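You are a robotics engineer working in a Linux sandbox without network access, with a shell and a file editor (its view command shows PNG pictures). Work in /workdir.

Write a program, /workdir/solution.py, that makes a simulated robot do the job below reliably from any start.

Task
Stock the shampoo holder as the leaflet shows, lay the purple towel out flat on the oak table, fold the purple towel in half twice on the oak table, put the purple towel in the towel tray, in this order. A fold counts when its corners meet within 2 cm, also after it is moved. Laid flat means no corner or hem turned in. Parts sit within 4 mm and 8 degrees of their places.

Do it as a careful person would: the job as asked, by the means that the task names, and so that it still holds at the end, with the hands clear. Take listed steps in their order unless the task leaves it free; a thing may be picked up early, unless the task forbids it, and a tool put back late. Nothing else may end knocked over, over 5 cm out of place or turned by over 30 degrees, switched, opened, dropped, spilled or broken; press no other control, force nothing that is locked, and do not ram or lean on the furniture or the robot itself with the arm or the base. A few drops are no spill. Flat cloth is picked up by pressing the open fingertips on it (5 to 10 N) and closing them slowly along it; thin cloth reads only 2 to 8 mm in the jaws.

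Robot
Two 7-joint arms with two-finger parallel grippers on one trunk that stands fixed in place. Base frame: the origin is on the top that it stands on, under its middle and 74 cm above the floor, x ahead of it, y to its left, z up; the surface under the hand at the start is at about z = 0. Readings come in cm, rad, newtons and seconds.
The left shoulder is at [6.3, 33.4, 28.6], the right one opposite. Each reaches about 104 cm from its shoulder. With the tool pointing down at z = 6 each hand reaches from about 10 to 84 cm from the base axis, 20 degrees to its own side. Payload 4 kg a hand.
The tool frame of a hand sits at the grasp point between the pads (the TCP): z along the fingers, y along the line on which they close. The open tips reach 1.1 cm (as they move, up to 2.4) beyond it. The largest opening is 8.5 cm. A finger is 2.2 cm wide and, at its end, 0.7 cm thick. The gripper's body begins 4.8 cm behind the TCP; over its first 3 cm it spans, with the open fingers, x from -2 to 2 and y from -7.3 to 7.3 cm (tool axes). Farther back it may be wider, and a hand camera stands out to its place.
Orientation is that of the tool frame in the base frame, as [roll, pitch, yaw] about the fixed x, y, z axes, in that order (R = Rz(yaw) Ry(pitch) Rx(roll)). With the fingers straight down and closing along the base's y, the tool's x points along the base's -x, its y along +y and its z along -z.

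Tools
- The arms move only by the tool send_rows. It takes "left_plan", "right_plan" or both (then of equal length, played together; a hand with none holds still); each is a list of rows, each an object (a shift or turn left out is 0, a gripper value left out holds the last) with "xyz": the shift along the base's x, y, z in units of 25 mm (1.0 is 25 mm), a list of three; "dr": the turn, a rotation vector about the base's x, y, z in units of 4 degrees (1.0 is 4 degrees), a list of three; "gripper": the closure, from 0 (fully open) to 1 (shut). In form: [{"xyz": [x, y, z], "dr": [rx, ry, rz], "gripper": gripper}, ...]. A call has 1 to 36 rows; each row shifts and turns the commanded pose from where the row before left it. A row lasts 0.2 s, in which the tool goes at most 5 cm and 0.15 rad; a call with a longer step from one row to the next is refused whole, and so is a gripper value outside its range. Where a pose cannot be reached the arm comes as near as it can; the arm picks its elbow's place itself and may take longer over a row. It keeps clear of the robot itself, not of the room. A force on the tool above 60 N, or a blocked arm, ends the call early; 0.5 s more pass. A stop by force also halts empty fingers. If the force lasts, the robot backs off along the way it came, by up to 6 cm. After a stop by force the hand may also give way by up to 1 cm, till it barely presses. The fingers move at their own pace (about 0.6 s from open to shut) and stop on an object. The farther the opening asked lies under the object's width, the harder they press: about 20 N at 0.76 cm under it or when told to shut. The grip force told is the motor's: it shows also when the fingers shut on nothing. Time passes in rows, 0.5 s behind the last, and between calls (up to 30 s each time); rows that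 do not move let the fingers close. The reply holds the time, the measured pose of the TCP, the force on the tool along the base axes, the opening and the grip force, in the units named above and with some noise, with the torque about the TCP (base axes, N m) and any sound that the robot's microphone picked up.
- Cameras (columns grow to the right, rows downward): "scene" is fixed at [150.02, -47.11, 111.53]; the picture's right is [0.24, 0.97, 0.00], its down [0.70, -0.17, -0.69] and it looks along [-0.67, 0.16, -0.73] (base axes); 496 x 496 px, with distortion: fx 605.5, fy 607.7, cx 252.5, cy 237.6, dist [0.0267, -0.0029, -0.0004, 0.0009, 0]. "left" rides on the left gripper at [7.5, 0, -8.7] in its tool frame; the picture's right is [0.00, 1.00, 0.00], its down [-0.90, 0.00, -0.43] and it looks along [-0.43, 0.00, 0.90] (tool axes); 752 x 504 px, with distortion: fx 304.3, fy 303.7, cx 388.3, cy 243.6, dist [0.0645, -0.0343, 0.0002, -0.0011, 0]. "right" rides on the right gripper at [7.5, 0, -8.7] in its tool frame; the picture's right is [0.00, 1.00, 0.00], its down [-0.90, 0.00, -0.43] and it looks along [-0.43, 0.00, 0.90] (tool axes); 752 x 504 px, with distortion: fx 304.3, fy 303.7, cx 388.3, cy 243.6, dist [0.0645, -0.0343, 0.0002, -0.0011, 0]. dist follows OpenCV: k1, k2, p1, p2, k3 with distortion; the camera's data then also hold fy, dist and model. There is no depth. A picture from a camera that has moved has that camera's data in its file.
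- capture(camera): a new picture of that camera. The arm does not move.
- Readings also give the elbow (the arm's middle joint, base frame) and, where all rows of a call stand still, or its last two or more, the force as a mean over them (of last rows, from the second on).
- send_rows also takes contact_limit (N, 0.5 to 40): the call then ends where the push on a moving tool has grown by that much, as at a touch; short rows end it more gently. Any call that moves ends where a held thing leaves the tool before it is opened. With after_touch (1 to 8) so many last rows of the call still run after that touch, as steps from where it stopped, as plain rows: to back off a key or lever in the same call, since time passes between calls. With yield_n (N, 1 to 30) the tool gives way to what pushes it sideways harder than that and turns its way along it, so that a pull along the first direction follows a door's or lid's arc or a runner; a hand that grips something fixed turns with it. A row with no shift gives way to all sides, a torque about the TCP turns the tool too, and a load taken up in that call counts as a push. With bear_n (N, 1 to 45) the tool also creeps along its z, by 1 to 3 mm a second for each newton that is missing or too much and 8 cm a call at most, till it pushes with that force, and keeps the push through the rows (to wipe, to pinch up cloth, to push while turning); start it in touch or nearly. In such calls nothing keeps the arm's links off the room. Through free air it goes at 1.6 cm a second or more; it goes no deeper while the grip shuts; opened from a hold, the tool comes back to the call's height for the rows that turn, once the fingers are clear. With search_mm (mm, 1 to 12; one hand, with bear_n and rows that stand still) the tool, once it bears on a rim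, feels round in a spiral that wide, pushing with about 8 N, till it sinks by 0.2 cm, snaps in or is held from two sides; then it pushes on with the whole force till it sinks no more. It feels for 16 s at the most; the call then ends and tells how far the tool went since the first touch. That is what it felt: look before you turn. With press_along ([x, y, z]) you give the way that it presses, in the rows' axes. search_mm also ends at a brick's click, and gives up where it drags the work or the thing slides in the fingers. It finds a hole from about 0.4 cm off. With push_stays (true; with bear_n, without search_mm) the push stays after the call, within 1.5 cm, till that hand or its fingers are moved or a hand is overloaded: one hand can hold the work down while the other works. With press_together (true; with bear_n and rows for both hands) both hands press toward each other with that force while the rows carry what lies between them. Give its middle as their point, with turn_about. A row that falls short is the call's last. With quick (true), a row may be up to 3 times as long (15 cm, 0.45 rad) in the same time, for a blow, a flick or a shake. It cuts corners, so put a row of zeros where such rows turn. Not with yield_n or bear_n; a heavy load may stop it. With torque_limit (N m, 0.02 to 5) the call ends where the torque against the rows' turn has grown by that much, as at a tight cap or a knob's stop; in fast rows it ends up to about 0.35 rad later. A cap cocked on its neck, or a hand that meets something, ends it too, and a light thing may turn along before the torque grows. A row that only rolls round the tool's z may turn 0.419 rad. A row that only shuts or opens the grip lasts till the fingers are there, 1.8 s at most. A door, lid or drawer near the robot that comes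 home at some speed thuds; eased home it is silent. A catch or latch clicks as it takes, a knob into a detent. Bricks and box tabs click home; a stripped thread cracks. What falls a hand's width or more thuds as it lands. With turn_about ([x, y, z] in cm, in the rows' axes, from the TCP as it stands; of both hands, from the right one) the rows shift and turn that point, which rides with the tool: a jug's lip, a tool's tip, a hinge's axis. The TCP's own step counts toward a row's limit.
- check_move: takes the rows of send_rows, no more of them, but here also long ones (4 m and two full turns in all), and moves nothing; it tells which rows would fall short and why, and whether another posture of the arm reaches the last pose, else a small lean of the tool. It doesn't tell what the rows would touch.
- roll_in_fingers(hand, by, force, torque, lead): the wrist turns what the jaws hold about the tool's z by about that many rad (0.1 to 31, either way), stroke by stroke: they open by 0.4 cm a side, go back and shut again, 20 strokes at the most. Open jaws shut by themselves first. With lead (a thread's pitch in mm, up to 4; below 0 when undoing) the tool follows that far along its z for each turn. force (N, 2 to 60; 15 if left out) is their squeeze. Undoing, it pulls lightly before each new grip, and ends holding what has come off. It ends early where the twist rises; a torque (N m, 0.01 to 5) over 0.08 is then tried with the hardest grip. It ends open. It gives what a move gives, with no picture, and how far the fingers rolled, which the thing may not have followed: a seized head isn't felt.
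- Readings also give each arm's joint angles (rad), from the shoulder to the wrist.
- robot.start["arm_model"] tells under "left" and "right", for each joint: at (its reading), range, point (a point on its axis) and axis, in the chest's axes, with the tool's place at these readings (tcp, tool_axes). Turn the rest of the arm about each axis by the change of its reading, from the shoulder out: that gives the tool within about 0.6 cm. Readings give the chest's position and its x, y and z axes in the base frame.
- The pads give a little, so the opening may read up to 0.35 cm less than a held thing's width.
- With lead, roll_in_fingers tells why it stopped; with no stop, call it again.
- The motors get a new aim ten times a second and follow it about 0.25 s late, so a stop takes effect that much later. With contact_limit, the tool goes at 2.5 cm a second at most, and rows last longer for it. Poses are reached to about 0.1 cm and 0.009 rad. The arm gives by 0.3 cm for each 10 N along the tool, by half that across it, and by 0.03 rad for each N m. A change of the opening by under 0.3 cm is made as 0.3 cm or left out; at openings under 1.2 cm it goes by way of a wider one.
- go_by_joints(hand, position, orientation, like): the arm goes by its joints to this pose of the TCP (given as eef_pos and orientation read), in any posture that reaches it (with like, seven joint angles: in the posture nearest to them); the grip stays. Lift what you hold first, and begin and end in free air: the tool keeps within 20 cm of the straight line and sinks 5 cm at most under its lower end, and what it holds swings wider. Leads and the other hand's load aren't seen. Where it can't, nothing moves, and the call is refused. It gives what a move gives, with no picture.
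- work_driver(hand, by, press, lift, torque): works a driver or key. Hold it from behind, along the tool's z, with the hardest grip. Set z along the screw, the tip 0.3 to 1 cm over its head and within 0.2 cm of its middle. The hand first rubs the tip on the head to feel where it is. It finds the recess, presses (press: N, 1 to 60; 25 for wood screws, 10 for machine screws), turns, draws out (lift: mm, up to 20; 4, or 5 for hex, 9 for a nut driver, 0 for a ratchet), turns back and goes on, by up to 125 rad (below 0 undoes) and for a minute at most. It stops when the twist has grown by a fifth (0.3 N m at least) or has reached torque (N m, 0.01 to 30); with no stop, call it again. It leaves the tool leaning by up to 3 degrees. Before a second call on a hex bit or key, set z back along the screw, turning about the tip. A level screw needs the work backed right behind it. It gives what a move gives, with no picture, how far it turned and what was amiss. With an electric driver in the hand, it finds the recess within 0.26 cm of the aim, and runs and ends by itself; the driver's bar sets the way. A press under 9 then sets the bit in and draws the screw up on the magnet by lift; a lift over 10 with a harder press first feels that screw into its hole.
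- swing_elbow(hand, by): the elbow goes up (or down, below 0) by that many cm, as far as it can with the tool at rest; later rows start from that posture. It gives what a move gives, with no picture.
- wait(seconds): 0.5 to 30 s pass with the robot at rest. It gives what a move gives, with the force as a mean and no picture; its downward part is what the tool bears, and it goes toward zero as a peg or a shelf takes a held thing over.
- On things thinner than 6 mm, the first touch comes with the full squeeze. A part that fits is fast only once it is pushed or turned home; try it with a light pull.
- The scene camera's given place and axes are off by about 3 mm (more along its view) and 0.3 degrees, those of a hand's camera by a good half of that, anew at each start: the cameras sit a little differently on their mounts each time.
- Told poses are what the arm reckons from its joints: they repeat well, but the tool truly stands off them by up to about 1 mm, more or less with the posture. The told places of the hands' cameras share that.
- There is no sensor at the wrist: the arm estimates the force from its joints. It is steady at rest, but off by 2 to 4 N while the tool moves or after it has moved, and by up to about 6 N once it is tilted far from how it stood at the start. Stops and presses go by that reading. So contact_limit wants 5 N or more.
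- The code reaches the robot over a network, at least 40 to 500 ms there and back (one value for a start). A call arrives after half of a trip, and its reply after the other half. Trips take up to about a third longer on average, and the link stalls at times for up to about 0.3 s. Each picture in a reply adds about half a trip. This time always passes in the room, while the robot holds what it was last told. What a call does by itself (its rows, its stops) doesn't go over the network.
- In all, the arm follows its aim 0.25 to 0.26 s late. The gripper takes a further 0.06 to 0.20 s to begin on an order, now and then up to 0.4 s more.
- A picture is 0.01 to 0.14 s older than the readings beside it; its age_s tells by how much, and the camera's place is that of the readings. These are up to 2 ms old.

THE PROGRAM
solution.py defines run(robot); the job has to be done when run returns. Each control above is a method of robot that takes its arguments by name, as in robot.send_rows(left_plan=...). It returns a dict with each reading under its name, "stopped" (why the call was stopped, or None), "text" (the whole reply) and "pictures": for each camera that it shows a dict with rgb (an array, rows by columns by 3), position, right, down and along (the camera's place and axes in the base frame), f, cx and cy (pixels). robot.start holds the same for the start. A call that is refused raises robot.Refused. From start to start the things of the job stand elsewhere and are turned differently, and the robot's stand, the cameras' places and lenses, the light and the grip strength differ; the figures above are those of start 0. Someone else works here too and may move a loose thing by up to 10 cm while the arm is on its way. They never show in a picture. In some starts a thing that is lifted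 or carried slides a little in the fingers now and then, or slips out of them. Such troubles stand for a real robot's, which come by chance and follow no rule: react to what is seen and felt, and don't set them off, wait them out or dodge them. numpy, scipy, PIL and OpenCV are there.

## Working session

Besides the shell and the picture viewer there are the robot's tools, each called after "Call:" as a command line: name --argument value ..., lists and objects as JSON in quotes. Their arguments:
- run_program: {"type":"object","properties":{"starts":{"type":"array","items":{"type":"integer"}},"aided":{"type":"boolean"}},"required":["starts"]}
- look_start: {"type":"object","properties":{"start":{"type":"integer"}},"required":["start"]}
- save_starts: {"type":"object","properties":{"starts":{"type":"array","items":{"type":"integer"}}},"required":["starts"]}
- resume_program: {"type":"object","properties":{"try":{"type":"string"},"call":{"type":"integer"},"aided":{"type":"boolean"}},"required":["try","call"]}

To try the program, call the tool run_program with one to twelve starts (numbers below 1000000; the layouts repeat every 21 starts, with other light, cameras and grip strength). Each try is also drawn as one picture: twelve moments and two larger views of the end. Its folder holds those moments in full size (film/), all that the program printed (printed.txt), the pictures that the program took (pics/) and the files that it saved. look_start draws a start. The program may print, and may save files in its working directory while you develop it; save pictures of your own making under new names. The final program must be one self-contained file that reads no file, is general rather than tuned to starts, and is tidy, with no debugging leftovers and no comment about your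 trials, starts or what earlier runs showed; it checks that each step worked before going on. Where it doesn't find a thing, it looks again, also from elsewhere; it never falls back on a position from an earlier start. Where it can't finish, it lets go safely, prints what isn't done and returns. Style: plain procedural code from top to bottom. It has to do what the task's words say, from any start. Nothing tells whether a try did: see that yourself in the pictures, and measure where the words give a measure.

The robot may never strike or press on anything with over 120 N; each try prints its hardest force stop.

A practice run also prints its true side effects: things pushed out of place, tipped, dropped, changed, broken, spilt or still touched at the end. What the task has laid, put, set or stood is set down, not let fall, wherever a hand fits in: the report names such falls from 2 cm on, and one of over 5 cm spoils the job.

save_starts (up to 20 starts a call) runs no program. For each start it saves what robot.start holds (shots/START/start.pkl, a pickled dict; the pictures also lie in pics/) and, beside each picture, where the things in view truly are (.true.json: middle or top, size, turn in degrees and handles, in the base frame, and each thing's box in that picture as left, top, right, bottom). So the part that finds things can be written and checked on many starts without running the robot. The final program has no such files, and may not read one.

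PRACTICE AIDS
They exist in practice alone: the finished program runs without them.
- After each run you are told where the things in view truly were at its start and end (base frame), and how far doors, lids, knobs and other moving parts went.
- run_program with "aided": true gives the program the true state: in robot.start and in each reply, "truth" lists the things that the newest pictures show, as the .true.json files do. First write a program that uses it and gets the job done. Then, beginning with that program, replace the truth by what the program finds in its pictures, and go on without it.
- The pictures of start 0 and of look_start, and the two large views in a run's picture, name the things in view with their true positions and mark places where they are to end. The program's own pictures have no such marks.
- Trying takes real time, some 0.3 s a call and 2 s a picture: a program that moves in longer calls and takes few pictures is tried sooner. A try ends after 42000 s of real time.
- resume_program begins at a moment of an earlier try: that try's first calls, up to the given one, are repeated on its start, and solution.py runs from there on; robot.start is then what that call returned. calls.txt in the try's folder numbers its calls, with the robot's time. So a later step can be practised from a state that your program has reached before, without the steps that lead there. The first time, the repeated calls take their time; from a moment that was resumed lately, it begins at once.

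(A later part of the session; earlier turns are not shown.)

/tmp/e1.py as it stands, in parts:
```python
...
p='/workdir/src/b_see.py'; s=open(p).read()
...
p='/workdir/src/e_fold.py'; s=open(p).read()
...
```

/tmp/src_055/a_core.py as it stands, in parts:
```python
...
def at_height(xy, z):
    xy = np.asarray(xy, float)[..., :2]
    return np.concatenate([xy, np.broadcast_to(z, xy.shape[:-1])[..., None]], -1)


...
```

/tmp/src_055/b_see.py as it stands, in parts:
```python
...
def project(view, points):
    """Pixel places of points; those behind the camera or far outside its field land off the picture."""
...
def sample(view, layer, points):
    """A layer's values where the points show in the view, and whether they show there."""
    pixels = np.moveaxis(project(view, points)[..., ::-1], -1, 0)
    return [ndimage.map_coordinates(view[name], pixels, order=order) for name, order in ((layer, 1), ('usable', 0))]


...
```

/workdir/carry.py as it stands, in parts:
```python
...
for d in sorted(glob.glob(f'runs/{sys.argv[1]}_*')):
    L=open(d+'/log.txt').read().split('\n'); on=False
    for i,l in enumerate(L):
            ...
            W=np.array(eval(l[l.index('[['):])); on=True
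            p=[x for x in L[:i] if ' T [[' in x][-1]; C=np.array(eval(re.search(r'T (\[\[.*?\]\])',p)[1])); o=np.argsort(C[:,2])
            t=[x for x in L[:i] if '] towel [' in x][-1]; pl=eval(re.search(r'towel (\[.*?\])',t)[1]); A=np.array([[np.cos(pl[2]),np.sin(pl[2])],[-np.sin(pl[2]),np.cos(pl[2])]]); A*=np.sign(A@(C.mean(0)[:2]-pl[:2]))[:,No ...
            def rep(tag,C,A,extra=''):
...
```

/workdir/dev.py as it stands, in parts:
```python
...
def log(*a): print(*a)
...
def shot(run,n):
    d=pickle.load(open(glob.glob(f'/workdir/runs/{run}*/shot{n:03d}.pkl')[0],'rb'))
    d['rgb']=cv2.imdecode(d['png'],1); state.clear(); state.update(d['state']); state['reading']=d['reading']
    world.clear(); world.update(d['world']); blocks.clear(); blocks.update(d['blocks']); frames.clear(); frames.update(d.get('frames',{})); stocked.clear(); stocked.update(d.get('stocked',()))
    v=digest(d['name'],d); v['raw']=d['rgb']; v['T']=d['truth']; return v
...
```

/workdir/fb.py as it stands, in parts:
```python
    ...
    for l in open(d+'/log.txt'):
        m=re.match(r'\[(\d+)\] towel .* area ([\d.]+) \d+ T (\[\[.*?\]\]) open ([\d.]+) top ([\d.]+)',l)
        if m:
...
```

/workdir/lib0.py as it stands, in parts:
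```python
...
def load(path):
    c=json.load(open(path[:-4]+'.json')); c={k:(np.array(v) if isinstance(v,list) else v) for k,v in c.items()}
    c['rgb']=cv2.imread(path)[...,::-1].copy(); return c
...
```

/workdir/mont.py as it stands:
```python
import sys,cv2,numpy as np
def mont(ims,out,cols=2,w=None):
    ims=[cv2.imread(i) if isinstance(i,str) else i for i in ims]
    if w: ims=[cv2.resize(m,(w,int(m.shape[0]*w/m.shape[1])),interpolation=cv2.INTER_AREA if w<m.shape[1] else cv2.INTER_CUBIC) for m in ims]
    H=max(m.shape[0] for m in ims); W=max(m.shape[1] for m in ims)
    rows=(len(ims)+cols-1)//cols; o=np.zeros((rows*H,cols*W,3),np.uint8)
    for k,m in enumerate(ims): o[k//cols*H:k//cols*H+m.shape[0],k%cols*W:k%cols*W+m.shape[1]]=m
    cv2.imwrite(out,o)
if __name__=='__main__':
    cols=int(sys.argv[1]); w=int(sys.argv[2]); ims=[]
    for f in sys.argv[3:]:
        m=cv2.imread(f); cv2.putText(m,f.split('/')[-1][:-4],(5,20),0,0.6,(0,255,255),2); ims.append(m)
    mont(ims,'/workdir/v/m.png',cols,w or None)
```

```bash
cd /workdir && sed -i "s/(re.search(r'\\\\\] (\\\\\[.\*?\\\\\] \\\\\[.\*?\\\\\]) area',l)\[1\] if ' area' in l else '')/(l[l.index('towel')+6:l.index(' area')] if ' area' in l else '')/" carry.py && python3 carry.py 055 | head -120
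```

```text
runs/055_start147
  table    1.5 u  -0.7   0.1  -0.1  -1.1  v   0.1  -0.2   0.2  -1.0  z   0.3   1.1   1.6   2.2 
       [1257] pinch right [35.2, 15.1] [0.69, -0.73] tilt -0.0 shift -0.05 1.0
       [1266]    shut True 1.1 1.68 [0.4, -2.0, 3.2]
  laid     1.7 u  -0.7   0.1  -0.1  -0.9  v  -0.1  -0.2   0.2  -1.2  z   2.1   2.7   3.6   4.6 open 0.21 top 7.6 
  towel    2.4 u  -1.6  -0.1   0.1   0.2  v   0.7  -0.2   0.2  -0.9  z  -1.4  -1.9  -1.3  -0.5 open 0.25 top 4.4 [24.59, 24.98, 0.93] [21.5, 14.04]
       [1292] plan tug 4.4
       [1299] pinch right [16.9, 17.3] [0.71, 0.71] tilt -0.0 shift 0.0 1.0
       [1307]    shut True -0.15 1.12 [0.0, -1.5, 4.8]
  laid     2.0 u  -0.7   0.2  -0.2  -1.2  v   1.2  -0.1   0.1  -0.7  z   0.7   1.4   2.0   2.5 open 0.25 top 5.0 
  towel    2.0 u  -0.7   0.2  -0.2  -1.2  v   1.2  -0.1   0.1  -0.7  z   0.7   1.4   2.0   2.5 open 0.26 top 4.1 [16.19, 17.24, 0.99] [22.15, 14.21]
       [1346] STROKE [0.0, 0.8] [1.65, 1.28]
  towel    1.5 u  -0.7   0.2  -0.2  -1.1  v   1.0  -0.2   0.2  -0.4  z   0.7   1.5   1.9   2.5 open 0.26 top 3.8 [16.27, 17.26, 0.97] [22.24, 13.88]
runs/055_start148
  table    1.3 u  -0.9   0.1  -0.1  -1.1  v   0.5  -0.4   0.4   0.1  z   0.3   0.7   1.2   2.3 
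       [1023] pinch left [39.1, 61.8] [0.03, -1.0] tilt -0.0 shift 0.05 1.0
       [1032]    shut True 1.1 1.73 [0.4, 1.8, -0.8]
  laid     1.4 u  -0.7  -0.5   0.5  -0.2  v  -0.3  -0.4   0.4  -0.6  z   2.3   3.1   4.6   5.6 open 0.21 top 8.4 
  towel    3.2 u  -2.5  -0.6   0.6   0.5  v   1.2  -0.3   0.3   0.1  z   0.3   0.3   0.4   1.9 open 0.24 top 5.1 [56.08, 45.85, 0.19] [21.25, 14.15]
       [1061] plan tug 5.7
       [1069] pinch left [66.9, 45.8] [-1.0, 0.01] tilt -0.0 shift -0.05 1.0
       [1077]    shut True -0.15 1.24 [3.1, 1.5, 2.6]
  laid     1.8 u  -0.9   0.1  -0.1  -0.7  v   1.3  -0.3   0.3   0.2  z   0.7   1.3   1.9   2.7 open 0.23 top 6.4 
  towel    1.8 u  -0.9   0.1  -0.1  -0.6  v   1.3  -0.3   0.3   0.3  z   0.7   1.3   1.8   2.7 open 0.25 top 4.9 [68.03, 46.78, 0.1] [22.02, 13.96]
       [1103] STROKE [-0.5, 0.8] [1.66, 1.43]
  towel    1.7 u  -0.7   0.2  -0.2  -0.8  v   0.9  -0.5   0.5   0.5  z   0.7   1.3   1.9   2.6 open 0.25 top 4.7 [67.95, 47.07, 0.08] [22.05, 14.12]
       [1150] STROKE [-0.1, 0.1] [1.66, 1.62]
runs/055_start149
  table    1.5 u  -0.2   0.1  -0.1  -1.3  v   0.4   0.1  -0.1   0.6  z   0.3   1.0   1.5   2.5 
       [1304] pinch left [42.2, 17.4] [-0.08, 1.0] tilt -0.0 shift -0.25 1.0
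       [1312]    shut True 1.1 1.56 [-0.7, -0.2, 1.5]
  laid     0.7 u  -0.4  -0.1   0.1   0.1  v   0.4   0.0  -0.1   0.3  z   1.5   2.9   3.7   5.1 open 0.2 top 8.1 
  towel    1.5 u  -1.1  -0.1   0.1  -1.4  v   0.6  -0.1   0.1   0.3  z   0.3   0.8   1.6   5.3 open 0.23 top 8.1 [56.38, 56.7, 0.05] [21.01, 14.2]
       [1337] plan tug 7.3
       [1340] pinch left [66.8, 56.7] [-1.0, -0.0] tilt 0.2 shift -0.2 0.95
       [1348]    shut True -0.15 0.84 [-0.1, -2.1, 6.1]
  laid     1.2 u  -0.2   0.1  -0.0  -1.1  v   1.0   0.1  -0.0   0.4  z   0.8   1.4   1.9   2.6 open 0.23 top 6.3 
  towel    1.1 u  -0.2   0.1  -0.0  -1.0  v   1.0   0.1  -0.0   0.4  z   0.8   1.4   1.9   2.6 open 0.26 top 4.8 [67.76, 58.4, 3.03] [21.77, 13.72]
       [1358] plan tug inf
  towel    1.1 u  -0.2   0.1  -0.0  -1.0  v   1.0   0.1  -0.0   0.4  z   0.8   1.4   1.9   2.6 open 0.26 top 4.8 [67.86, 58.24, 3.02] [21.74, 13.57]
       [1364] plan tug inf
  towel    1.1 u  -0.2   0.1  -0.0  -1.0  v   1.0   0.1  -0.0   0.4  z   0.8   1.4   1.9   2.6 open 0.26 top 4.8 [67.83, 58.26, 3.02] [21.68, 13.6]
runs/055_start150
  table    1.6 u  -0.8  -0.2   0.2  -1.0  v   0.1  -0.2   0.2  -0.9  z   0.3   0.8   1.3   2.2 
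       [588] pinch right [56.6, -3.4] [-0.74, -0.67] tilt -0.0 shift -0.1 1.0
       [596]    shut True 1.1 1.75 [-0.8, -1.0, 0.8]
  laid     1.3 u  -0.3  -0.2   0.2  -0.5  v  -0.5  -0.1   0.1  -1.0  z   2.5   3.6   4.0   6.1 open 0.19 top 8.3 
  towel    1.9 u  -1.6  -0.0   0.0  -0.0  v  -0.7  -0.3   0.3  -0.3  z   0.3  -0.9  -0.1   2.1 open 0.24 top 4.8 [23.68, 25.96, 0.73] [20.8, 13.93]
       [623] plan tug 4.6
       [629] pinch right [16.3, 18.6] [0.71, 0.71] tilt -0.0 shift -0.15 1.0
       [636]    shut True -0.15 0.88 [-3.3, 2.5, 5.1]
  laid     2.2 u  -1.2   0.1  -0.1  -2.1  v  -0.3  -0.2   0.2  -0.4  z   0.7   1.3   1.8   2.5 open 0.24 top 4.8 
  towel    2.1 u  -1.1   0.1  -0.1  -2.0  v  -0.2  -0.2   0.2  -0.3  z   0.7   1.3   1.8   2.5 open 0.26 top 4.1 [16.22, 16.93, 0.64] [21.8, 13.94]
       [662] STROKE [2.0, 0.7] [2.24, 1.19]
  towel    2.3 u  -2.0  -0.1   0.1  -1.7  v  -0.6  -0.3   0.3   0.1  z   0.7   1.0   1.4   2.4 open 0.27 top 3.8 [17.03, 16.98, 0.64] [22.7, 14.16]
       [707] STROKE [1.4, -0.3] [2.05, 1.35]
  towel    2.6 u  -2.1  -0.3   0.3  -1.1  v  -0.6  -0.3   0.3   0.2  z   0.7   0.9   1.2   2.2 open 0.27 top 3.5 [17.18, 17.55, 0.6] [22.75, 13.89]
       [750] STROKE [0.5, -0.1] [1.8, 1.57]
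  towel    2.5 u  -2.1  -0.2   0.2  -0.9  v  -0.6  -0.3   0.3   0.5  z   0.7   0.8   1.2   2.1 open 0.27 top 3.7 [17.24, 17.28, 0.61] [22.71, 14.25]
       [794] STROKE [1.5, -0.3] [2.39, 1.67]
  towel    3.3 u  -2.8  -0.4   0.4  -0.6  v  -0.5  -0.3   0.3   0.6  z   0.7   0.7   1.1   1.8 open 0.27 top 3.8 [17.84, 17.82, 0.6] [22.73, 14.25]
       [825] plan tug 5.9
       [839] pinch left [9.8, 9.8] [0.71, 0.71] tilt -0.2 shift 0.2 1.0
       [847]    shut True -0.15 1.2 [-1.8, -5.4, 5.2]
  laid     2.1 u  -1.0  -0.3   0.3  -1.7  v  -0.5  -0.4   0.4   0.5  z   0.7   1.3   1.7   2.3 open 0.25 top 5.7 
  towel    2.1 u  -1.0  -0.3   0.3  -1.7  v  -0.5  -0.4   0.4   0.5  z   0.7   1.3   1.7   2.2 open 0.27 top 4.1 [16.35, 16.23, 0.62] [22.58, 14.52]
runs/055_start151
  table    1.4 u  -0.7  -0.0   0.0  -1.3  v  -0.1  -0.1   0.1   0.4  z   0.3   0.9   1.4   2.0 
       [581] pinch right [36.1, 16.1] [0.62, -0.78] tilt -0.0 shift -0.2 1.0
       [590]    shut True 1.1 1.6 [0.3, -2.6, 1.2]
  laid     0.5 u  -0.4   0.0   0.0  -0.2  v  -0.2  -0.1   0.1   0.1  z   1.9   3.0   3.9   5.3 open 0.2 top 8.3 
  towel    5.0 u  -4.6  -0.1   0.1   0.4  v   0.2  -0.1   0.1   0.4  z   0.3  -1.2  -0.8   0.6 open 0.24 top 4.3 [23.48, 24.91, 0.72] [20.75, 14.07]
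       [614] plan tug 4.8
       [623] pinch right [16.2, 17.6] [0.71, 0.71] tilt -0.0 shift -0.05 1.0
       [631]    shut True -0.15 0.99 [-6.4, 1.9, 7.3]
  laid     1.6 u  -0.6   0.0  -0.0  -1.5  v   0.6  -0.0   0.0   0.4  z   0.7   1.2   1.8   2.5 open 0.24 top 5.6 
  towel    1.6 u  -0.6   0.0  -0.0  -1.5  v   0.6  -0.0   0.0   0.4  z   0.7   1.2   1.8   2.5 open 0.26 top 4.2 [15.26, 17.75, 0.92] [22.08, 13.61]
runs/055_start156
  table    1.3 u  -1.1  -0.1   0.1  -0.3  v   0.1  -0.7   0.7   0.0  z   0.3   0.6   0.8   1.9 
       [1417] pinch left [41.4, 66.2] [0.01, -1.0] tilt -0.0 shift -0.2 1.0
       [1426]    shut True 1.1 1.96 [-0.2, -0.3, 1.3]
  laid     1.4 u  -0.5  -0.2   0.2   0.6  v  -0.2  -0.6   0.6  -0.1  z   3.4   3.2   3.2   4.0 open 0.18 top 7.9 
runs/055_start163
  table    1.0 u  -0.5  -0.0   0.0  -0.9  v  -0.3  -0.2   0.2  -0.0  z   0.3   0.9   1.5   2.3 
       [656] pinch right [55.3, -3.0] [-0.78, -0.63] tilt -0.0 shift -0.1 1.0
       [666]    shut True 1.1 1.64 [-1.6, 1.6, -0.2]
  laid     1.5 u  -1.1  -0.3   0.3  -0.1  v  -0.4  -0.1   0.1  -0.7  z   1.9   3.3   3.7   4.9 open 0.21 top 7.8 
  towel    4.2 u  -3.8  -0.2   0.2   0.4  v   0.2  -0.3   0.3   0.0  z   0.3  -1.6  -1.2  -0.3 open 0.24 top 4.5 [23.62, 25.66, 0.78] [20.98, 14.22]
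       [694] plan tug 4.6
       [702] pinch right [16.2, 18.2] [0.7, 0.71] tilt -0.0 shift 0.05 1.0
       [711]    shut True -0.15 1.07 [-4.1, -1.8, 4.0]
  laid     1.7 u  -0.7   0.1  -0.1  -1.6  v   0.2  -0.1   0.1  -0.2  z   0.7   1.3   1.9   2.6 open 0.25 top 5.3 
  towel    1.7 u  -0.8   0.1  -0.1  -1.6  v   0.3  -0.1   0.1  -0.2  z   0.7   1.3   1.9   2.6 open 0.26 top 4.3 [14.98, 18.5, 0.91] [22.47, 13.55]
       [728] plan tug 9.8
       [744] pinch left [7.3, 10.8] [0.7, 0.71] tilt -0.2 shift -0.15 1.0
       [752]    shut True -0.15 1.05 [-0.4, -2.1, 7.4]
  laid     2.0 u  -0.1   0.1  -0.1  -1.9  v   0.4  -0.1   0.1  -0.2  z   0.7   1.4   1.9   2.6 open 0.24 top 4.6 
  towel    2.0 u  -0.1   0.1  -0.1  -1.9  v   0.4  -0.1   0.1  -0.1  z   0.7   1.4   1.9   2.6 open 0.26 top 4.4 [14.34, 18.0, 0.92] [22.21, 13.52]
       [774] plan tug 14.2
       [787] pinch left [7.0, 10.6] [0.7, 0.71] tilt -0.2 shift 0.0 1.0
       [796]    shut True -0.15 1.15 [-2.1, -3.0, 1.4]
  laid     2.3 u   0.1   0.1  -0.1  -2.1  v   0.4  -0.1   0.1  -0.2  z   0.7   1.5   2.0   2.6 open 0.24 top 4.6 
  towel    2.2 u   0.1   0.1  -0.1  -2.0  v   0.4  -0.1   0.1  -0.2  z   0.7   1.5   2.0   2.6 open 0.25 top 4.2 [14.03, 17.92, 0.91] [22.22, 13.62]
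       [846] STROKE [0.2, 0.0] [1.97, 1.86]
runs/055_start163
  table    1.0 u  -0.8  -0.0   0.0  -0.9  v   0.1  -0.1   0.1  -0.2  z   0.3   0.9   1.4   2.2 
       [1300] pinch right [55.3, -2.4] [-0.77, -0.64] tilt -0.0 shift -0.15 1.0
       [1311]    shut True 1.1 1.76 [-1.2, 1.2, -1.6]
  laid     1.6 u  -1.2  -0.2   0.2  -0.1  v   0.4   0.1  -0.1  -0.6  z   2.0   2.8   3.1   4.2 open 0.2 top 7.8 
  towel    4.2 u  -2.8  -1.3   1.3   1.3  v   0.1  -0.1   0.2  -0.1  z   0.3   0.3   1.1   2.8 open 0.24 top 5.5 [23.58, 25.52, 0.78] [20.8, 14.25]
       [1339] plan tug 4.6
       [1347] pinch right [16.3, 18.1] [0.7, 0.71] tilt -0.0 shift 0.0 1.0
       [1356]    shut True -0.15 0.92 [-2.4, -0.9, 5.1]
  laid     1.8 u  -0.3   0.1  -0.1  -1.7  v   0.7  -0.1   0.1   0.1  z   0.7   1.3   1.9   2.7 open 0.24 top 5.6 
  towel    1.8 u  -0.3   0.1  -0.1  -1.7  v   0.6  -0.1   0.1   0.0  z   0.7   1.3   1.9   2.7 open 0.26 top 4.0 [14.34, 18.12, 0.91] [22.13, 13.7]
       [1372] plan tug 17.9
       [1387] pinch left [6.6, 10.4] [0.7, 0.71] tilt -0.78 shift 0.05 1.0
       [1396]    shut True -0.15 1.07 [-4.6, -3.4, 8.7]
  laid     1.9 u   0.1   0.1  -0.1  -1.7  v   0.7  -0.1   0.1   0.1  z   0.7   1.3   1.9   2.7 open 0.24 top 4.6 
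  towel    1.8 u   0.1   0.1  -0.1  -1.6  v   0.7  -0.1   0.1  -0.0  z   0.7   1.3   1.9   2.7 open 0.26 top 4.0 [14.07, 18.05, 0.9] [21.99, 13.87]
```

```bash
cd /workdir && cat > flat.py <<'EOF'
# flat.py run t0 t1 -> montage of the top views with true corners and pinches
exec(open('dev.py').read())
import re
ims=[]
for a in sys.argv[1:]:
    run,t0,t1=a.split(':'); L=open(glob.glob(f'runs/{run}')[0]+'/log.txt').read().split('\n'); shots=[]; cur=None
    for l in L:
        m=re.match(r'\[(\d+)\]',l)
        if not m or not float(t0)<=int(m[1])<=float(t1): continue
        if '  shot' in l: shots.append(int(l.split()[2]))
        if '] towel [' in l:
            n=int(re.search(r'area \S+ (\d)',l)[1]); pl=np.array(eval(re.search(r'towel (\[.*?\])',l)[1])); C=np.array(eval(re.search(r'T (\[\[.*?\]\])',l)[1])) if ' T [[' in l else np.zeros((0,3))
            N=300; sc=0.2; cells=pl[:2]+np.stack(np.meshgrid(*[(np.arange(N)-N/2)*sc]*2),-1)*(1,-1); im=np.zeros((N,N,3),np.uint8)
            for s in shots[-n:][::-1]:
                v=shot(run,s); px=project(v,at_height(cells,0.8)).astype(np.float32); seen=sample(v,'purple',at_height(cells,0.8))[1]>0
                im[seen]=cv2.remap(v['raw'][...,::-1],px[...,0],px[...,1],cv2.INTER_LINEAR)[seen]
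            P=lambda p,pl=pl: tuple(np.round((np.array(p[:2])-pl[:2])*(1,-1)/sc+N/2).astype(int).tolist())
            for k,c in enumerate(C): cv2.circle(im,P(c),3,(0,255,0),1); cv2.putText(im,str(k),P(c),0,0.5,(0,255,0),1)
            cv2.putText(im,f"{run[-3:]} t{m[1]} {re.search(r'area (\S+)',l)[1]}",(3,14),0,0.5,(0,0,0),2); ims.append(im); cur=(im,P)
        if 'pinch' in l and cur:
            e,w=[np.array(eval(x)) for x in re.findall(r'\[[-\d., ]+\]',l)[1:3]]; cv2.line(cur[0],cur[1](e),cur[1](e+3.5*w),(0,0,255),2)
        if 'shut' in l and cur: cv2.putText(cur[0],l.split()[4],cur[1](e+(1,-2)),0,0.45,(0,0,255),1)
        if 'TROUBLE' in l and cur: cv2.putText(cur[0],l.split('TROUBLE')[1][:30],(3,290),0,0.45,(0,0,255),1)
mont(ims,'v/m.png',6)
EOF
python3 flat.py 055_start151:690:1400 055_start149:670:1200
```

```text
(no output)
```

View /workdir/v/m.png

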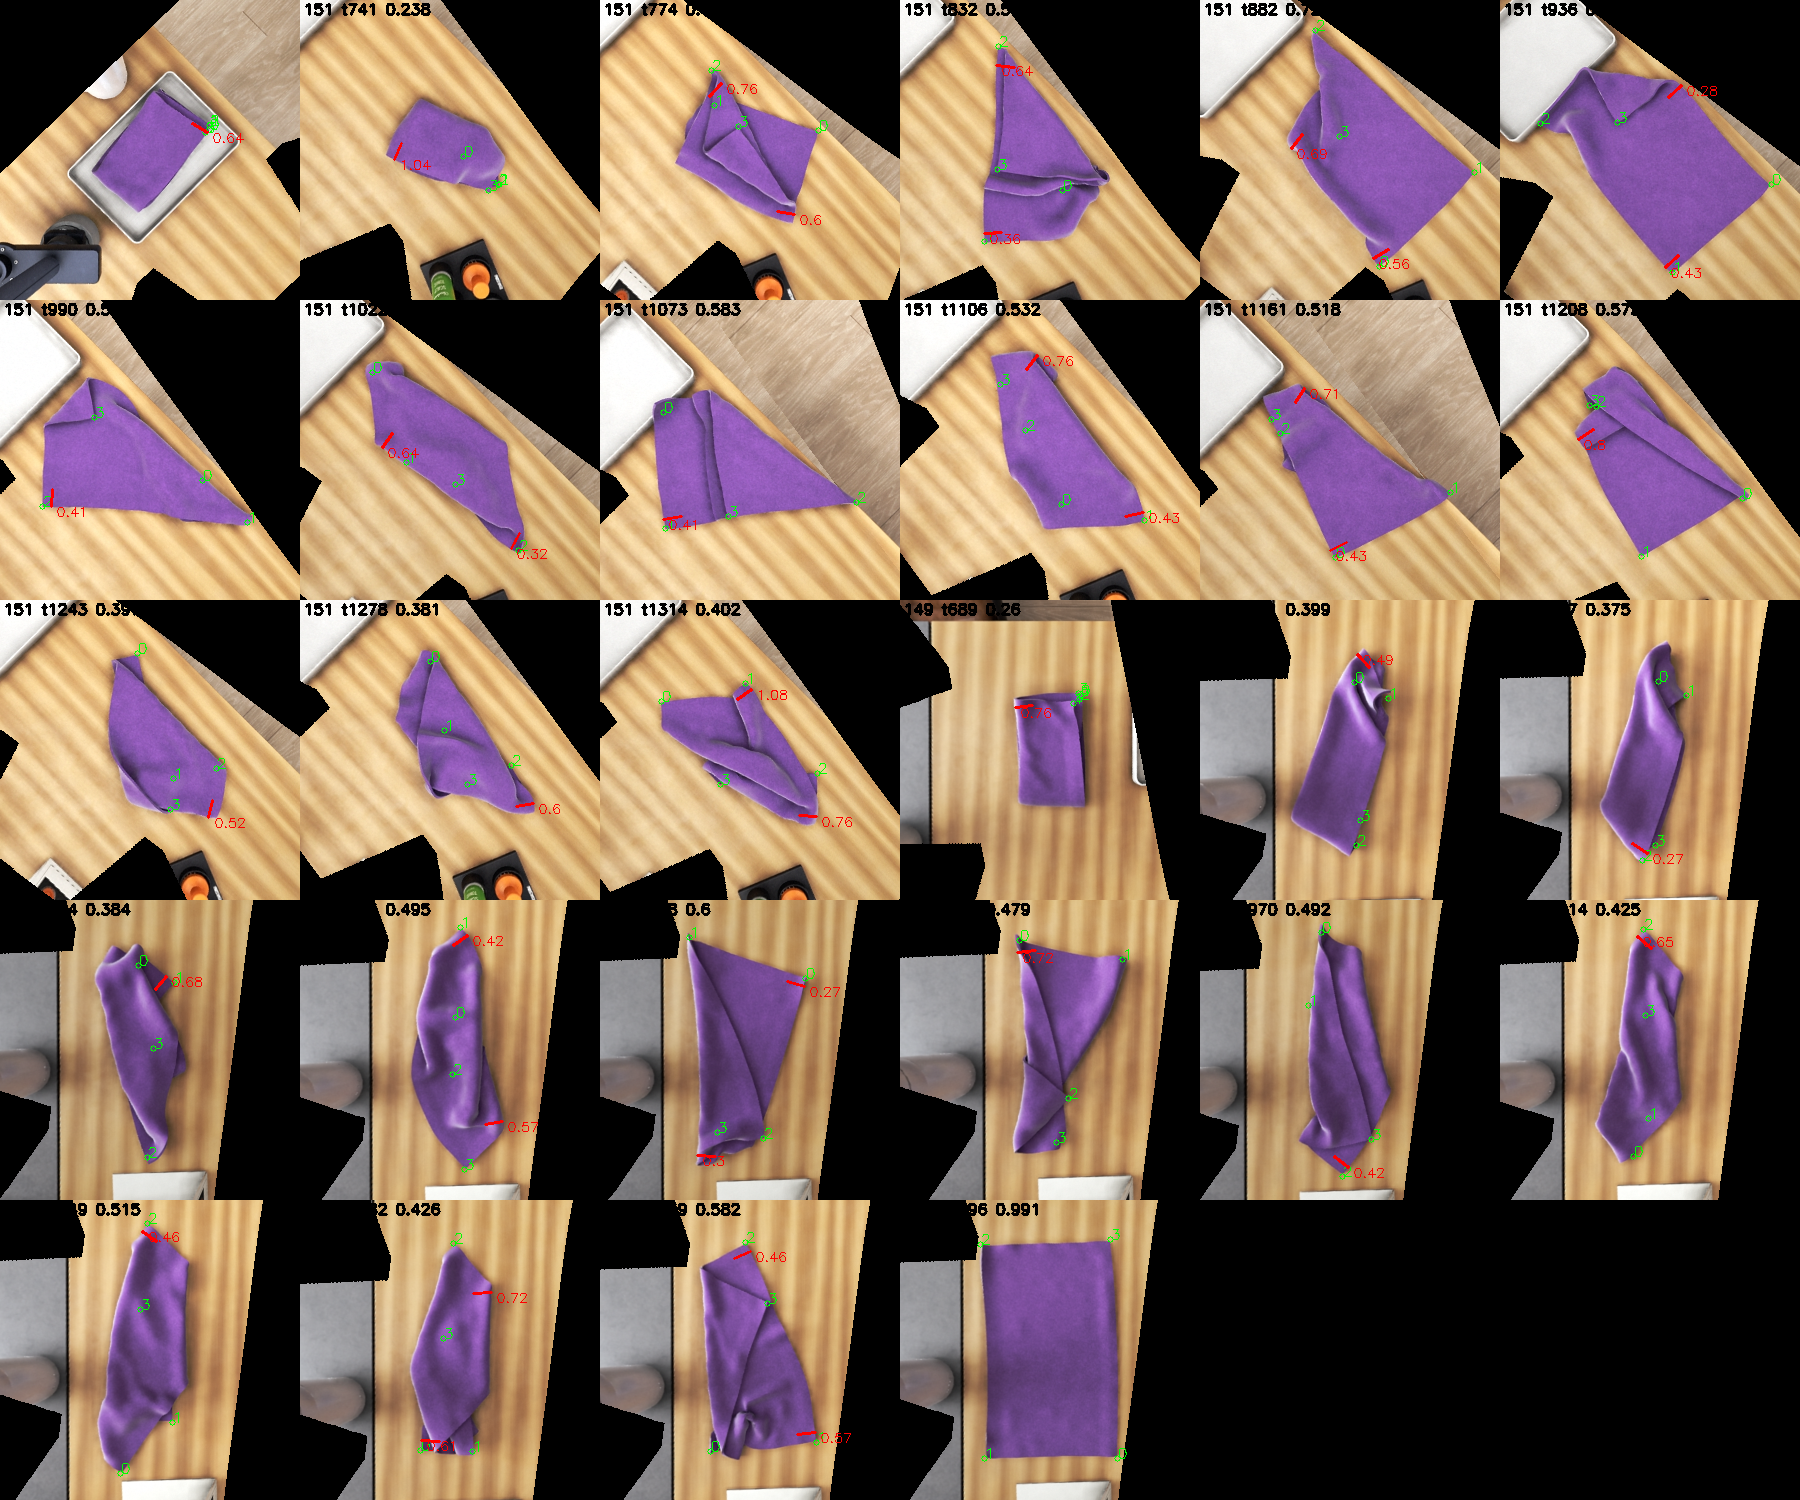

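```bash
cd /workdir && for s in 147 154 155; do echo == $s; grep -v -e '   shot' -e '] check' runs/055_start$s/log.txt | awk '/spread/{exit} {print}' | grep -B7 -A5 TROUBLE | cut -c1-210 | head -75; done
```

```text
== 147
[115] plan rinse bottle right 11.4 [51.0, -39.8, 0.8] [0.42, 0.11, -0.9] [-0.42, -0.11, -0.9]
[117] holder [52.1, -43.21, 0.31] 0.77 [52.1, -43.3, 1.5] 18.0
[121] nadir [83.46, -37.1, 0.0] 1.0 [[83.6, -37.1, 5.8], ('tilt', 0), ('foot_top_z', [0.0, 11.5])]
[121] plan rinse bottle right 11.4 [51.0, -39.8, 0.8] [0.42, 0.11, -0.9] [-0.42, -0.11, -0.9]
[129] pre [-0.12, 0.05, 0.0] 0.94 [[83.6, -37.1, 5.8], ('tilt', 0), ('foot_top_z', [0.0, 11.5])]
[135] grip 3.67 ([0.35, -0.04, 2.1], [[83.5, -37.1, 5.8], ('tilt', 0), ('foot_top_z', [0.0, 11.5])])
[138]    > 73 stopped in row 3 (right hand): the held thing left the tool; the commanded pose is now the measured one
[138] TROUBLE the rinse bottle slipped [[83.6, -37.2, 5.8], ('tilt', 1), ('foot_top_z', [0.0, 11.6])]
[162] search rinse bottle 1.37 [83.2, -37.0, 3.7] [83.37, -37.15, 0.15] [0.01, 0.0, 1.0] centre [83.4, -37.1, 5.7] [[83.6, -37.3, 5.8], ('tilt', 0), ('foot_top_z', [0.0, 11.5])]
[162] plan rinse bottle right 12.9 [51.0, -39.8, 0.8] [0.42, -0.11, -0.9] [-0.31, -0.31, -0.9]
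[172] holder [52.02, -43.23, 0.31] 0.7 [52.1, -43.3, 1.5] 18.0
[176] nadir [83.49, -37.18, 0.0] 1.0 [[83.6, -37.3, 5.8], ('tilt', 0), ('foot_top_z', [0.0, 11.5])]
[176] plan rinse bottle right 12.5 [50.9, -39.8, 0.8] [0.42, -0.11, -0.9] [-0.31, -0.31, -0.9]
--
[269] plan scalp brush right 11.3 [56.6, -44.7, 0.8] [-0.0, -0.0, -1.0] [-0.0, -0.0, -1.0]
[271] holder [52.02, -43.22, 0.31] 0.74 [52.1, -43.3, 1.5] 18.0
[275] nadir [57.16, -13.63, 0.0] 0.82 [[57.2, -13.7, 2.4], ('tilt', 0), ('foot_top_z', [0.0, 4.7])]
[275] plan scalp brush right 11.3 [56.6, -44.8, 0.8] [-0.0, -0.0, -1.0] [-0.0, -0.0, -1.0]
[280] pre [-0.08, 0.06, 0.0] 0.92 [[57.2, -13.7, 2.4], ('tilt', 0), ('foot_top_z', [0.0, 4.7])]
[285] grip 2.92 ([0.14, -0.06, 2.49], [[57.1, -13.7, 2.4], ('tilt', 0), ('foot_top_z', [0.0, 4.7])])
[289]    > 162 stopped in row 7 (right hand): the held thing left the tool; the commanded pose is now the measured one
[289] TROUBLE the right hand did not arrive [[48.4, -19.2, 2.4], ('tilt', 0), ('foot_top_z', [0.0, 4.7])]
[308] search scalp brush 1.37 [48.7, -18.7, 1.8] [48.38, -19.06, 0.21] [-0.03, -0.03, 1.0] centre [48.3, -19.1, 2.4] [[48.4, -19.2, 2.4], ('tilt', 0), ('foot_top_z', [0.0, 4.7])]
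[308] plan scalp brush right 12.3 [56.6, -44.8, 0.8] [-0.0, -0.0, -1.0] [-0.0, -0.0, -1.0]
[316] holder [52.03, -43.22, 0.31] 0.72 [52.1, -43.3, 1.5] 18.0
[320] nadir [48.4, -19.1, 0.0] 0.84 [[48.4, -19.2, 2.4], ('tilt', 0), ('foot_top_z', [0.0, 4.7])]
[320] plan scalp brush right 14.0 [56.6, -44.8, 0.8] [0.07, 0.13, -0.99] [-0.07, 0.13, -0.99]
== 154
[204] holder [48.83, -38.76, -0.23] 0.71 [48.9, -38.9, 1.5] -13.0
[208] nadir [82.19, -33.58, 0.0] 0.91 [[82.2, -33.8, 2.4], ('tilt', 0), ('foot_top_z', [0.0, 4.7])]
[208] plan scalp brush right 9.7 [52.0, -42.5, 0.8] [0.38, 0.22, -0.9] [0.22, 0.38, -0.9]
[214] pre [0.13, -0.05, 0.0] 0.98 [[82.2, -33.8, 2.4], ('tilt', 0), ('foot_top_z', [0.0, 4.7])]
[218] grip 2.92 ([0.76, -0.04, 2.41], [[82.1, -33.6, 2.4], ('tilt', 0), ('foot_top_z', [0.0, 4.7])])
[229]    > 138 heard: thud
[229]    > 138 stopped in row 10 (right hand): the held thing left the tool; the commanded pose is now the measured one
[229] TROUBLE the right hand did not arrive [[51.2, -56.5, 2.7], ('tilt', 153), ('foot_top_z', [-0.8, 6.2])]
[247] search scalp brush 1.13 [52.2, -55.3, 3.2] [54.39, -56.56, 4.19] [-0.65, 0.38, -0.66] centre [53.0, -55.7, 2.7] [[53.1, -55.9, 2.1], ('tilt', 112), ('foot_top_z', [-2.2, 6.4])]
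[247] no plan scalp brush
[254] holder [48.83, -38.73, -0.23] 0.73 [48.9, -38.9, 1.5] -13.0
[254] no plan scalp brush
[254] TROUBLE there is no room to take the scalp brush [[53.1, -55.9, 2.1], ('tilt', 112), ('foot_top_z', [-2.2, 6.4])]
[269]    elbow [-3.7, -8.7, 1.6] [-1.8, -4.8, 0.5] 1.6
[271] search scalp brush 1.13 [52.2, -55.2, 3.1] [54.35, -56.77, 4.11] [-0.64, 0.43, -0.64] centre [52.9, -55.8, 2.7] [[53.1, -55.9, 2.1], ('tilt', 112), ('foot_top_z', [-2.2, 6.4])]
[271] no plan scalp brush
[278] holder [48.84, -38.75, -0.23] 0.72 [48.9, -38.9, 1.5] -13.0
[278] no plan scalp brush
[278] TROUBLE there is no room to take the scalp brush [[53.1, -55.9, 2.1], ('tilt', 112), ('foot_top_z', [-2.2, 6.4])]
[293]    elbow [-3.3, -8.5, 1.4] [-1.5, -4.3, 0.3] 1.6
[296] search scalp brush 1.14 [52.2, -55.1, 3.4] [54.38, -56.75, 4.13] [-0.65, 0.42, -0.63] centre [52.9, -55.8, 2.7] [[53.1, -55.9, 2.1], ('tilt', 112), ('foot_top_z', [-2.2, 6.4])]
[296] no plan scalp brush
[303] holder [48.83, -38.73, -0.23] 0.74 [48.9, -38.9, 1.5] -13.0
[303] no plan scalp brush
[303] shift right [54.4, -23.9, 3.1] [-0.25, 0.16, -0.96] [-0.29, -0.05, -0.96]
[307] pre [0.56, -1.01, 0.0] 0.36 [[53.1, -55.9, 2.1], ('tilt', 112), ('foot_top_z', [-2.2, 6.4])]
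[307] TROUBLE the scalp brush is no longer where it was [[53.1, -55.9, 2.1], ('tilt', 112), ('foot_top_z', [-2.2, 6.4])]
[328] search scalp brush 1.09 [52.2, -55.3, 2.9] [54.61, -56.99, 3.3] [-0.73, 0.5, -0.47] centre [53.0, -55.9, 2.3] [[53.1, -55.9, 2.1], ('tilt', 112), ('foot_top_z', [-2.2, 6.4])]
[328] no plan scalp brush
[335] holder [48.86, -38.75, -0.23] 0.72 [48.9, -38.9, 1.5] -13.0
[335] no plan scalp brush
[335] shift right [54.0, -24.0, 3.1] [-0.0, 0.0, -1.0] [-0.0, -0.0, -1.0]
[339] pre [-0.06, 0.03, 0.0] 0.65 [[53.1, -55.9, 2.1], ('tilt', 112), ('foot_top_z', [-2.2, 6.4])]
[343] grip 2.96 ([1.43, -0.03, 1.01], [[53.1, -55.9, 2.1], ('tilt', 112), ('foot_top_z', [-2.2, 6.4])])
[352]    > 208 stopped in row 11 (right hand): the held thing left the tool; the commanded pose is now the measured one
[352] TROUBLE the right hand did not arrive [[72.9, -22.4, 2.5], ('tilt', 2), ('foot_top_z', [0.0, 5.0])]
[356]    elbow [-2.7, 10.3, 2.3] [-1.2, 5.3, 0.5] 1.6
[410] search scalp brush 1.36 [74.5, -22.2, 1.8] [74.05, -22.52, 0.32] [-0.05, -0.02, 1.0] centre [73.9, -22.6, 2.5] [[74.1, -22.6, 2.4], ('tilt', 0), ('foot_top_z', [0.0, 4.7])]
[410] plan scalp brush right 12.8 [52.0, -42.5, 0.8] [0.11, 0.11, -0.99] [0.11, 0.11, -0.99]
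[417] holder [48.81, -38.79, -0.23] 0.67 [48.9, -38.9, 1.5] -13.0
[421] nadir [74.06, -22.46, 0.0] 0.9 [[74.1, -22.6, 2.4], ('tilt', 0), ('foot_top_z', [0.0, 4.7])]
== 155
[220] left [[46.1, -26.3, 2.9], ('tilt', 0), ('foot_top_z', [0.8, 5.0])] [46.03, -26.42]
[220] plan scalp brush right 11.3 [47.5, -33.9, 0.8] [-0.0, -0.0, -1.0] [-0.0, -0.0, -1.0]
[223] holder [49.6, -29.54, -1.38] 0.67 [49.6, -29.7, 1.5] -79.0
[226] nadir [65.28, -24.25, 0.0] 0.99 [[65.1, -24.4, 2.4], ('tilt', 0), ('foot_top_z', [0.0, 4.7])]
[226] plan scalp brush right 11.3 [47.5, -33.9, 0.8] [-0.0, -0.0, -1.0] [-0.0, -0.0, -1.0]
[236]    elbow [0.9, -11.9, 3.9] [0.5, -3.8, 0.4] 2.1
[237] pre [0.0, 0.0, 0.0] 0.0 [[66.1, -33.3, 2.4], ('tilt', 0), ('foot_top_z', [0.0, 4.7])]
[237] TROUBLE the scalp brush is no longer where it was [[66.1, -33.3, 2.4], ('tilt', 0), ('foot_top_z', [0.0, 4.7])]
[259] search scalp brush 1.49 [66.5, -33.3, 2.0] [66.16, -33.19, 0.21] [-0.03, 0.02, 1.0] centre [66.1, -33.2, 2.4] [[66.1, -33.3, 2.4], ('tilt', 0), ('foot_top_z', [0.0, 4.7])]
[259] plan scalp brush right 11.7 [47.5, -33.9, 0.8] [0.0, 0.43, -0.9] [0.22, 0.38, -0.9]
[266] holder [49.57, -29.52, -1.38] 0.65 [49.6, -29.7, 1.5] -79.0
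[269] nadir [66.06, -33.17, 0.0] 0.98 [[66.1, -33.3, 2.4], ('tilt', 0), ('foot_top_z', [0.0, 4.7])]
[269] plan scalp brush right 11.9 [47.5, -33.9, 0.8] [0.07, 0.13, -0.99] [0.11, 0.11, -0.99]
[276] pre [0.09, 0.04, 0.0] 0.97 [[66.1, -33.3, 2.4], ('tilt', 0), ('foot_top_z', [0.0, 4.7])]
[281] grip 2.92 ([0.34, -0.01, 2.5], [[66.0, -33.3, 2.4], ('tilt', 0), ('foot_top_z', [0.0, 4.7])])
[283]    > 157 stopped in row 3 (right hand): the held thing left the tool; the commanded pose is now the measured one
[283] TROUBLE the scalp brush slipped [[66.0, -33.2, 2.4], ('tilt', 0), ('foot_top_z', [0.0, 4.7])]
[303] search scalp brush 1.43 [66.6, -33.2, 1.7] [66.06, -33.07, 0.22] [-0.03, 0.0, 1.0] centre [66.0, -33.1, 2.4] [[66.0, -33.2, 2.4], ('tilt', 0), ('foot_top_z', [0.0, 4.7])]
[303] plan scalp brush right 13.9 [47.5, -33.9, 0.8] [0.15, 0.26, -0.96] [0.15, 0.26, -0.96]
[311] holder [49.59, -29.51, -1.38] 0.69 [49.6, -29.7, 1.5] -79.0
[314] nadir [65.95, -33.05, 0.0] 0.98 [[66.0, -33.2, 2.4], ('tilt', 0), ('foot_top_z', [0.0, 4.7])]
[314] plan scalp brush right 14.8 [47.5, -33.9, 0.8] [0.0, 0.43, -0.9] [0.22, 0.38, -0.9]
```

```bash
cd /workdir && cat > cshow.py <<'EOF'
exec(open('dev.py').read())
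ims=[]
for a in sys.argv[1:]:
    run,n=a.split(':'); f=sorted(glob.glob(f'runs/{run}/corners*.pkl'))[int(n)]; c=pickle.load(open(f,'rb'))
    for k in range(5):
        if k>=len(c['shots']): ims.append(np.zeros((380,380,3),np.uint8)); continue
        v=shot(run,c['shots'][k]); ce=project(v,c['origin']); S=3.8; h=50
        im=cv2.resize(cv2.getRectSubPix(v['raw'][...,::-1].copy(),(2*h,2*h),tuple(ce.tolist())),None,fx=S,fy=S,interpolation=cv2.INTER_CUBIC)
        im=np.clip(255*(im/255.)**0.7,0,255).astype(np.uint8)
        for P,col in ((c['true'],(0,255,0)),(np.c_[c['est'],c['true'][:,2]],(0,0,255))):
            for j,p in enumerate(project(v,c['origin']+P@c['axes'])):
                q=tuple(np.round((p-ce+h)*S).astype(int).tolist()); cv2.circle(im,q,2,col,-1)
                if j==0: cv2.circle(im,q,6,col,1)
        if k==0: cv2.putText(im,a,(3,16),0,0.5,(0,0,0),2)
        ims.append(im)
mont(ims,'v/m.png',5)
EOF
python3 cshow.py 055_start147:0 055_start148:0 055_start152:0 055_start150:1 055_start150:3
```

```text
(no output)
```

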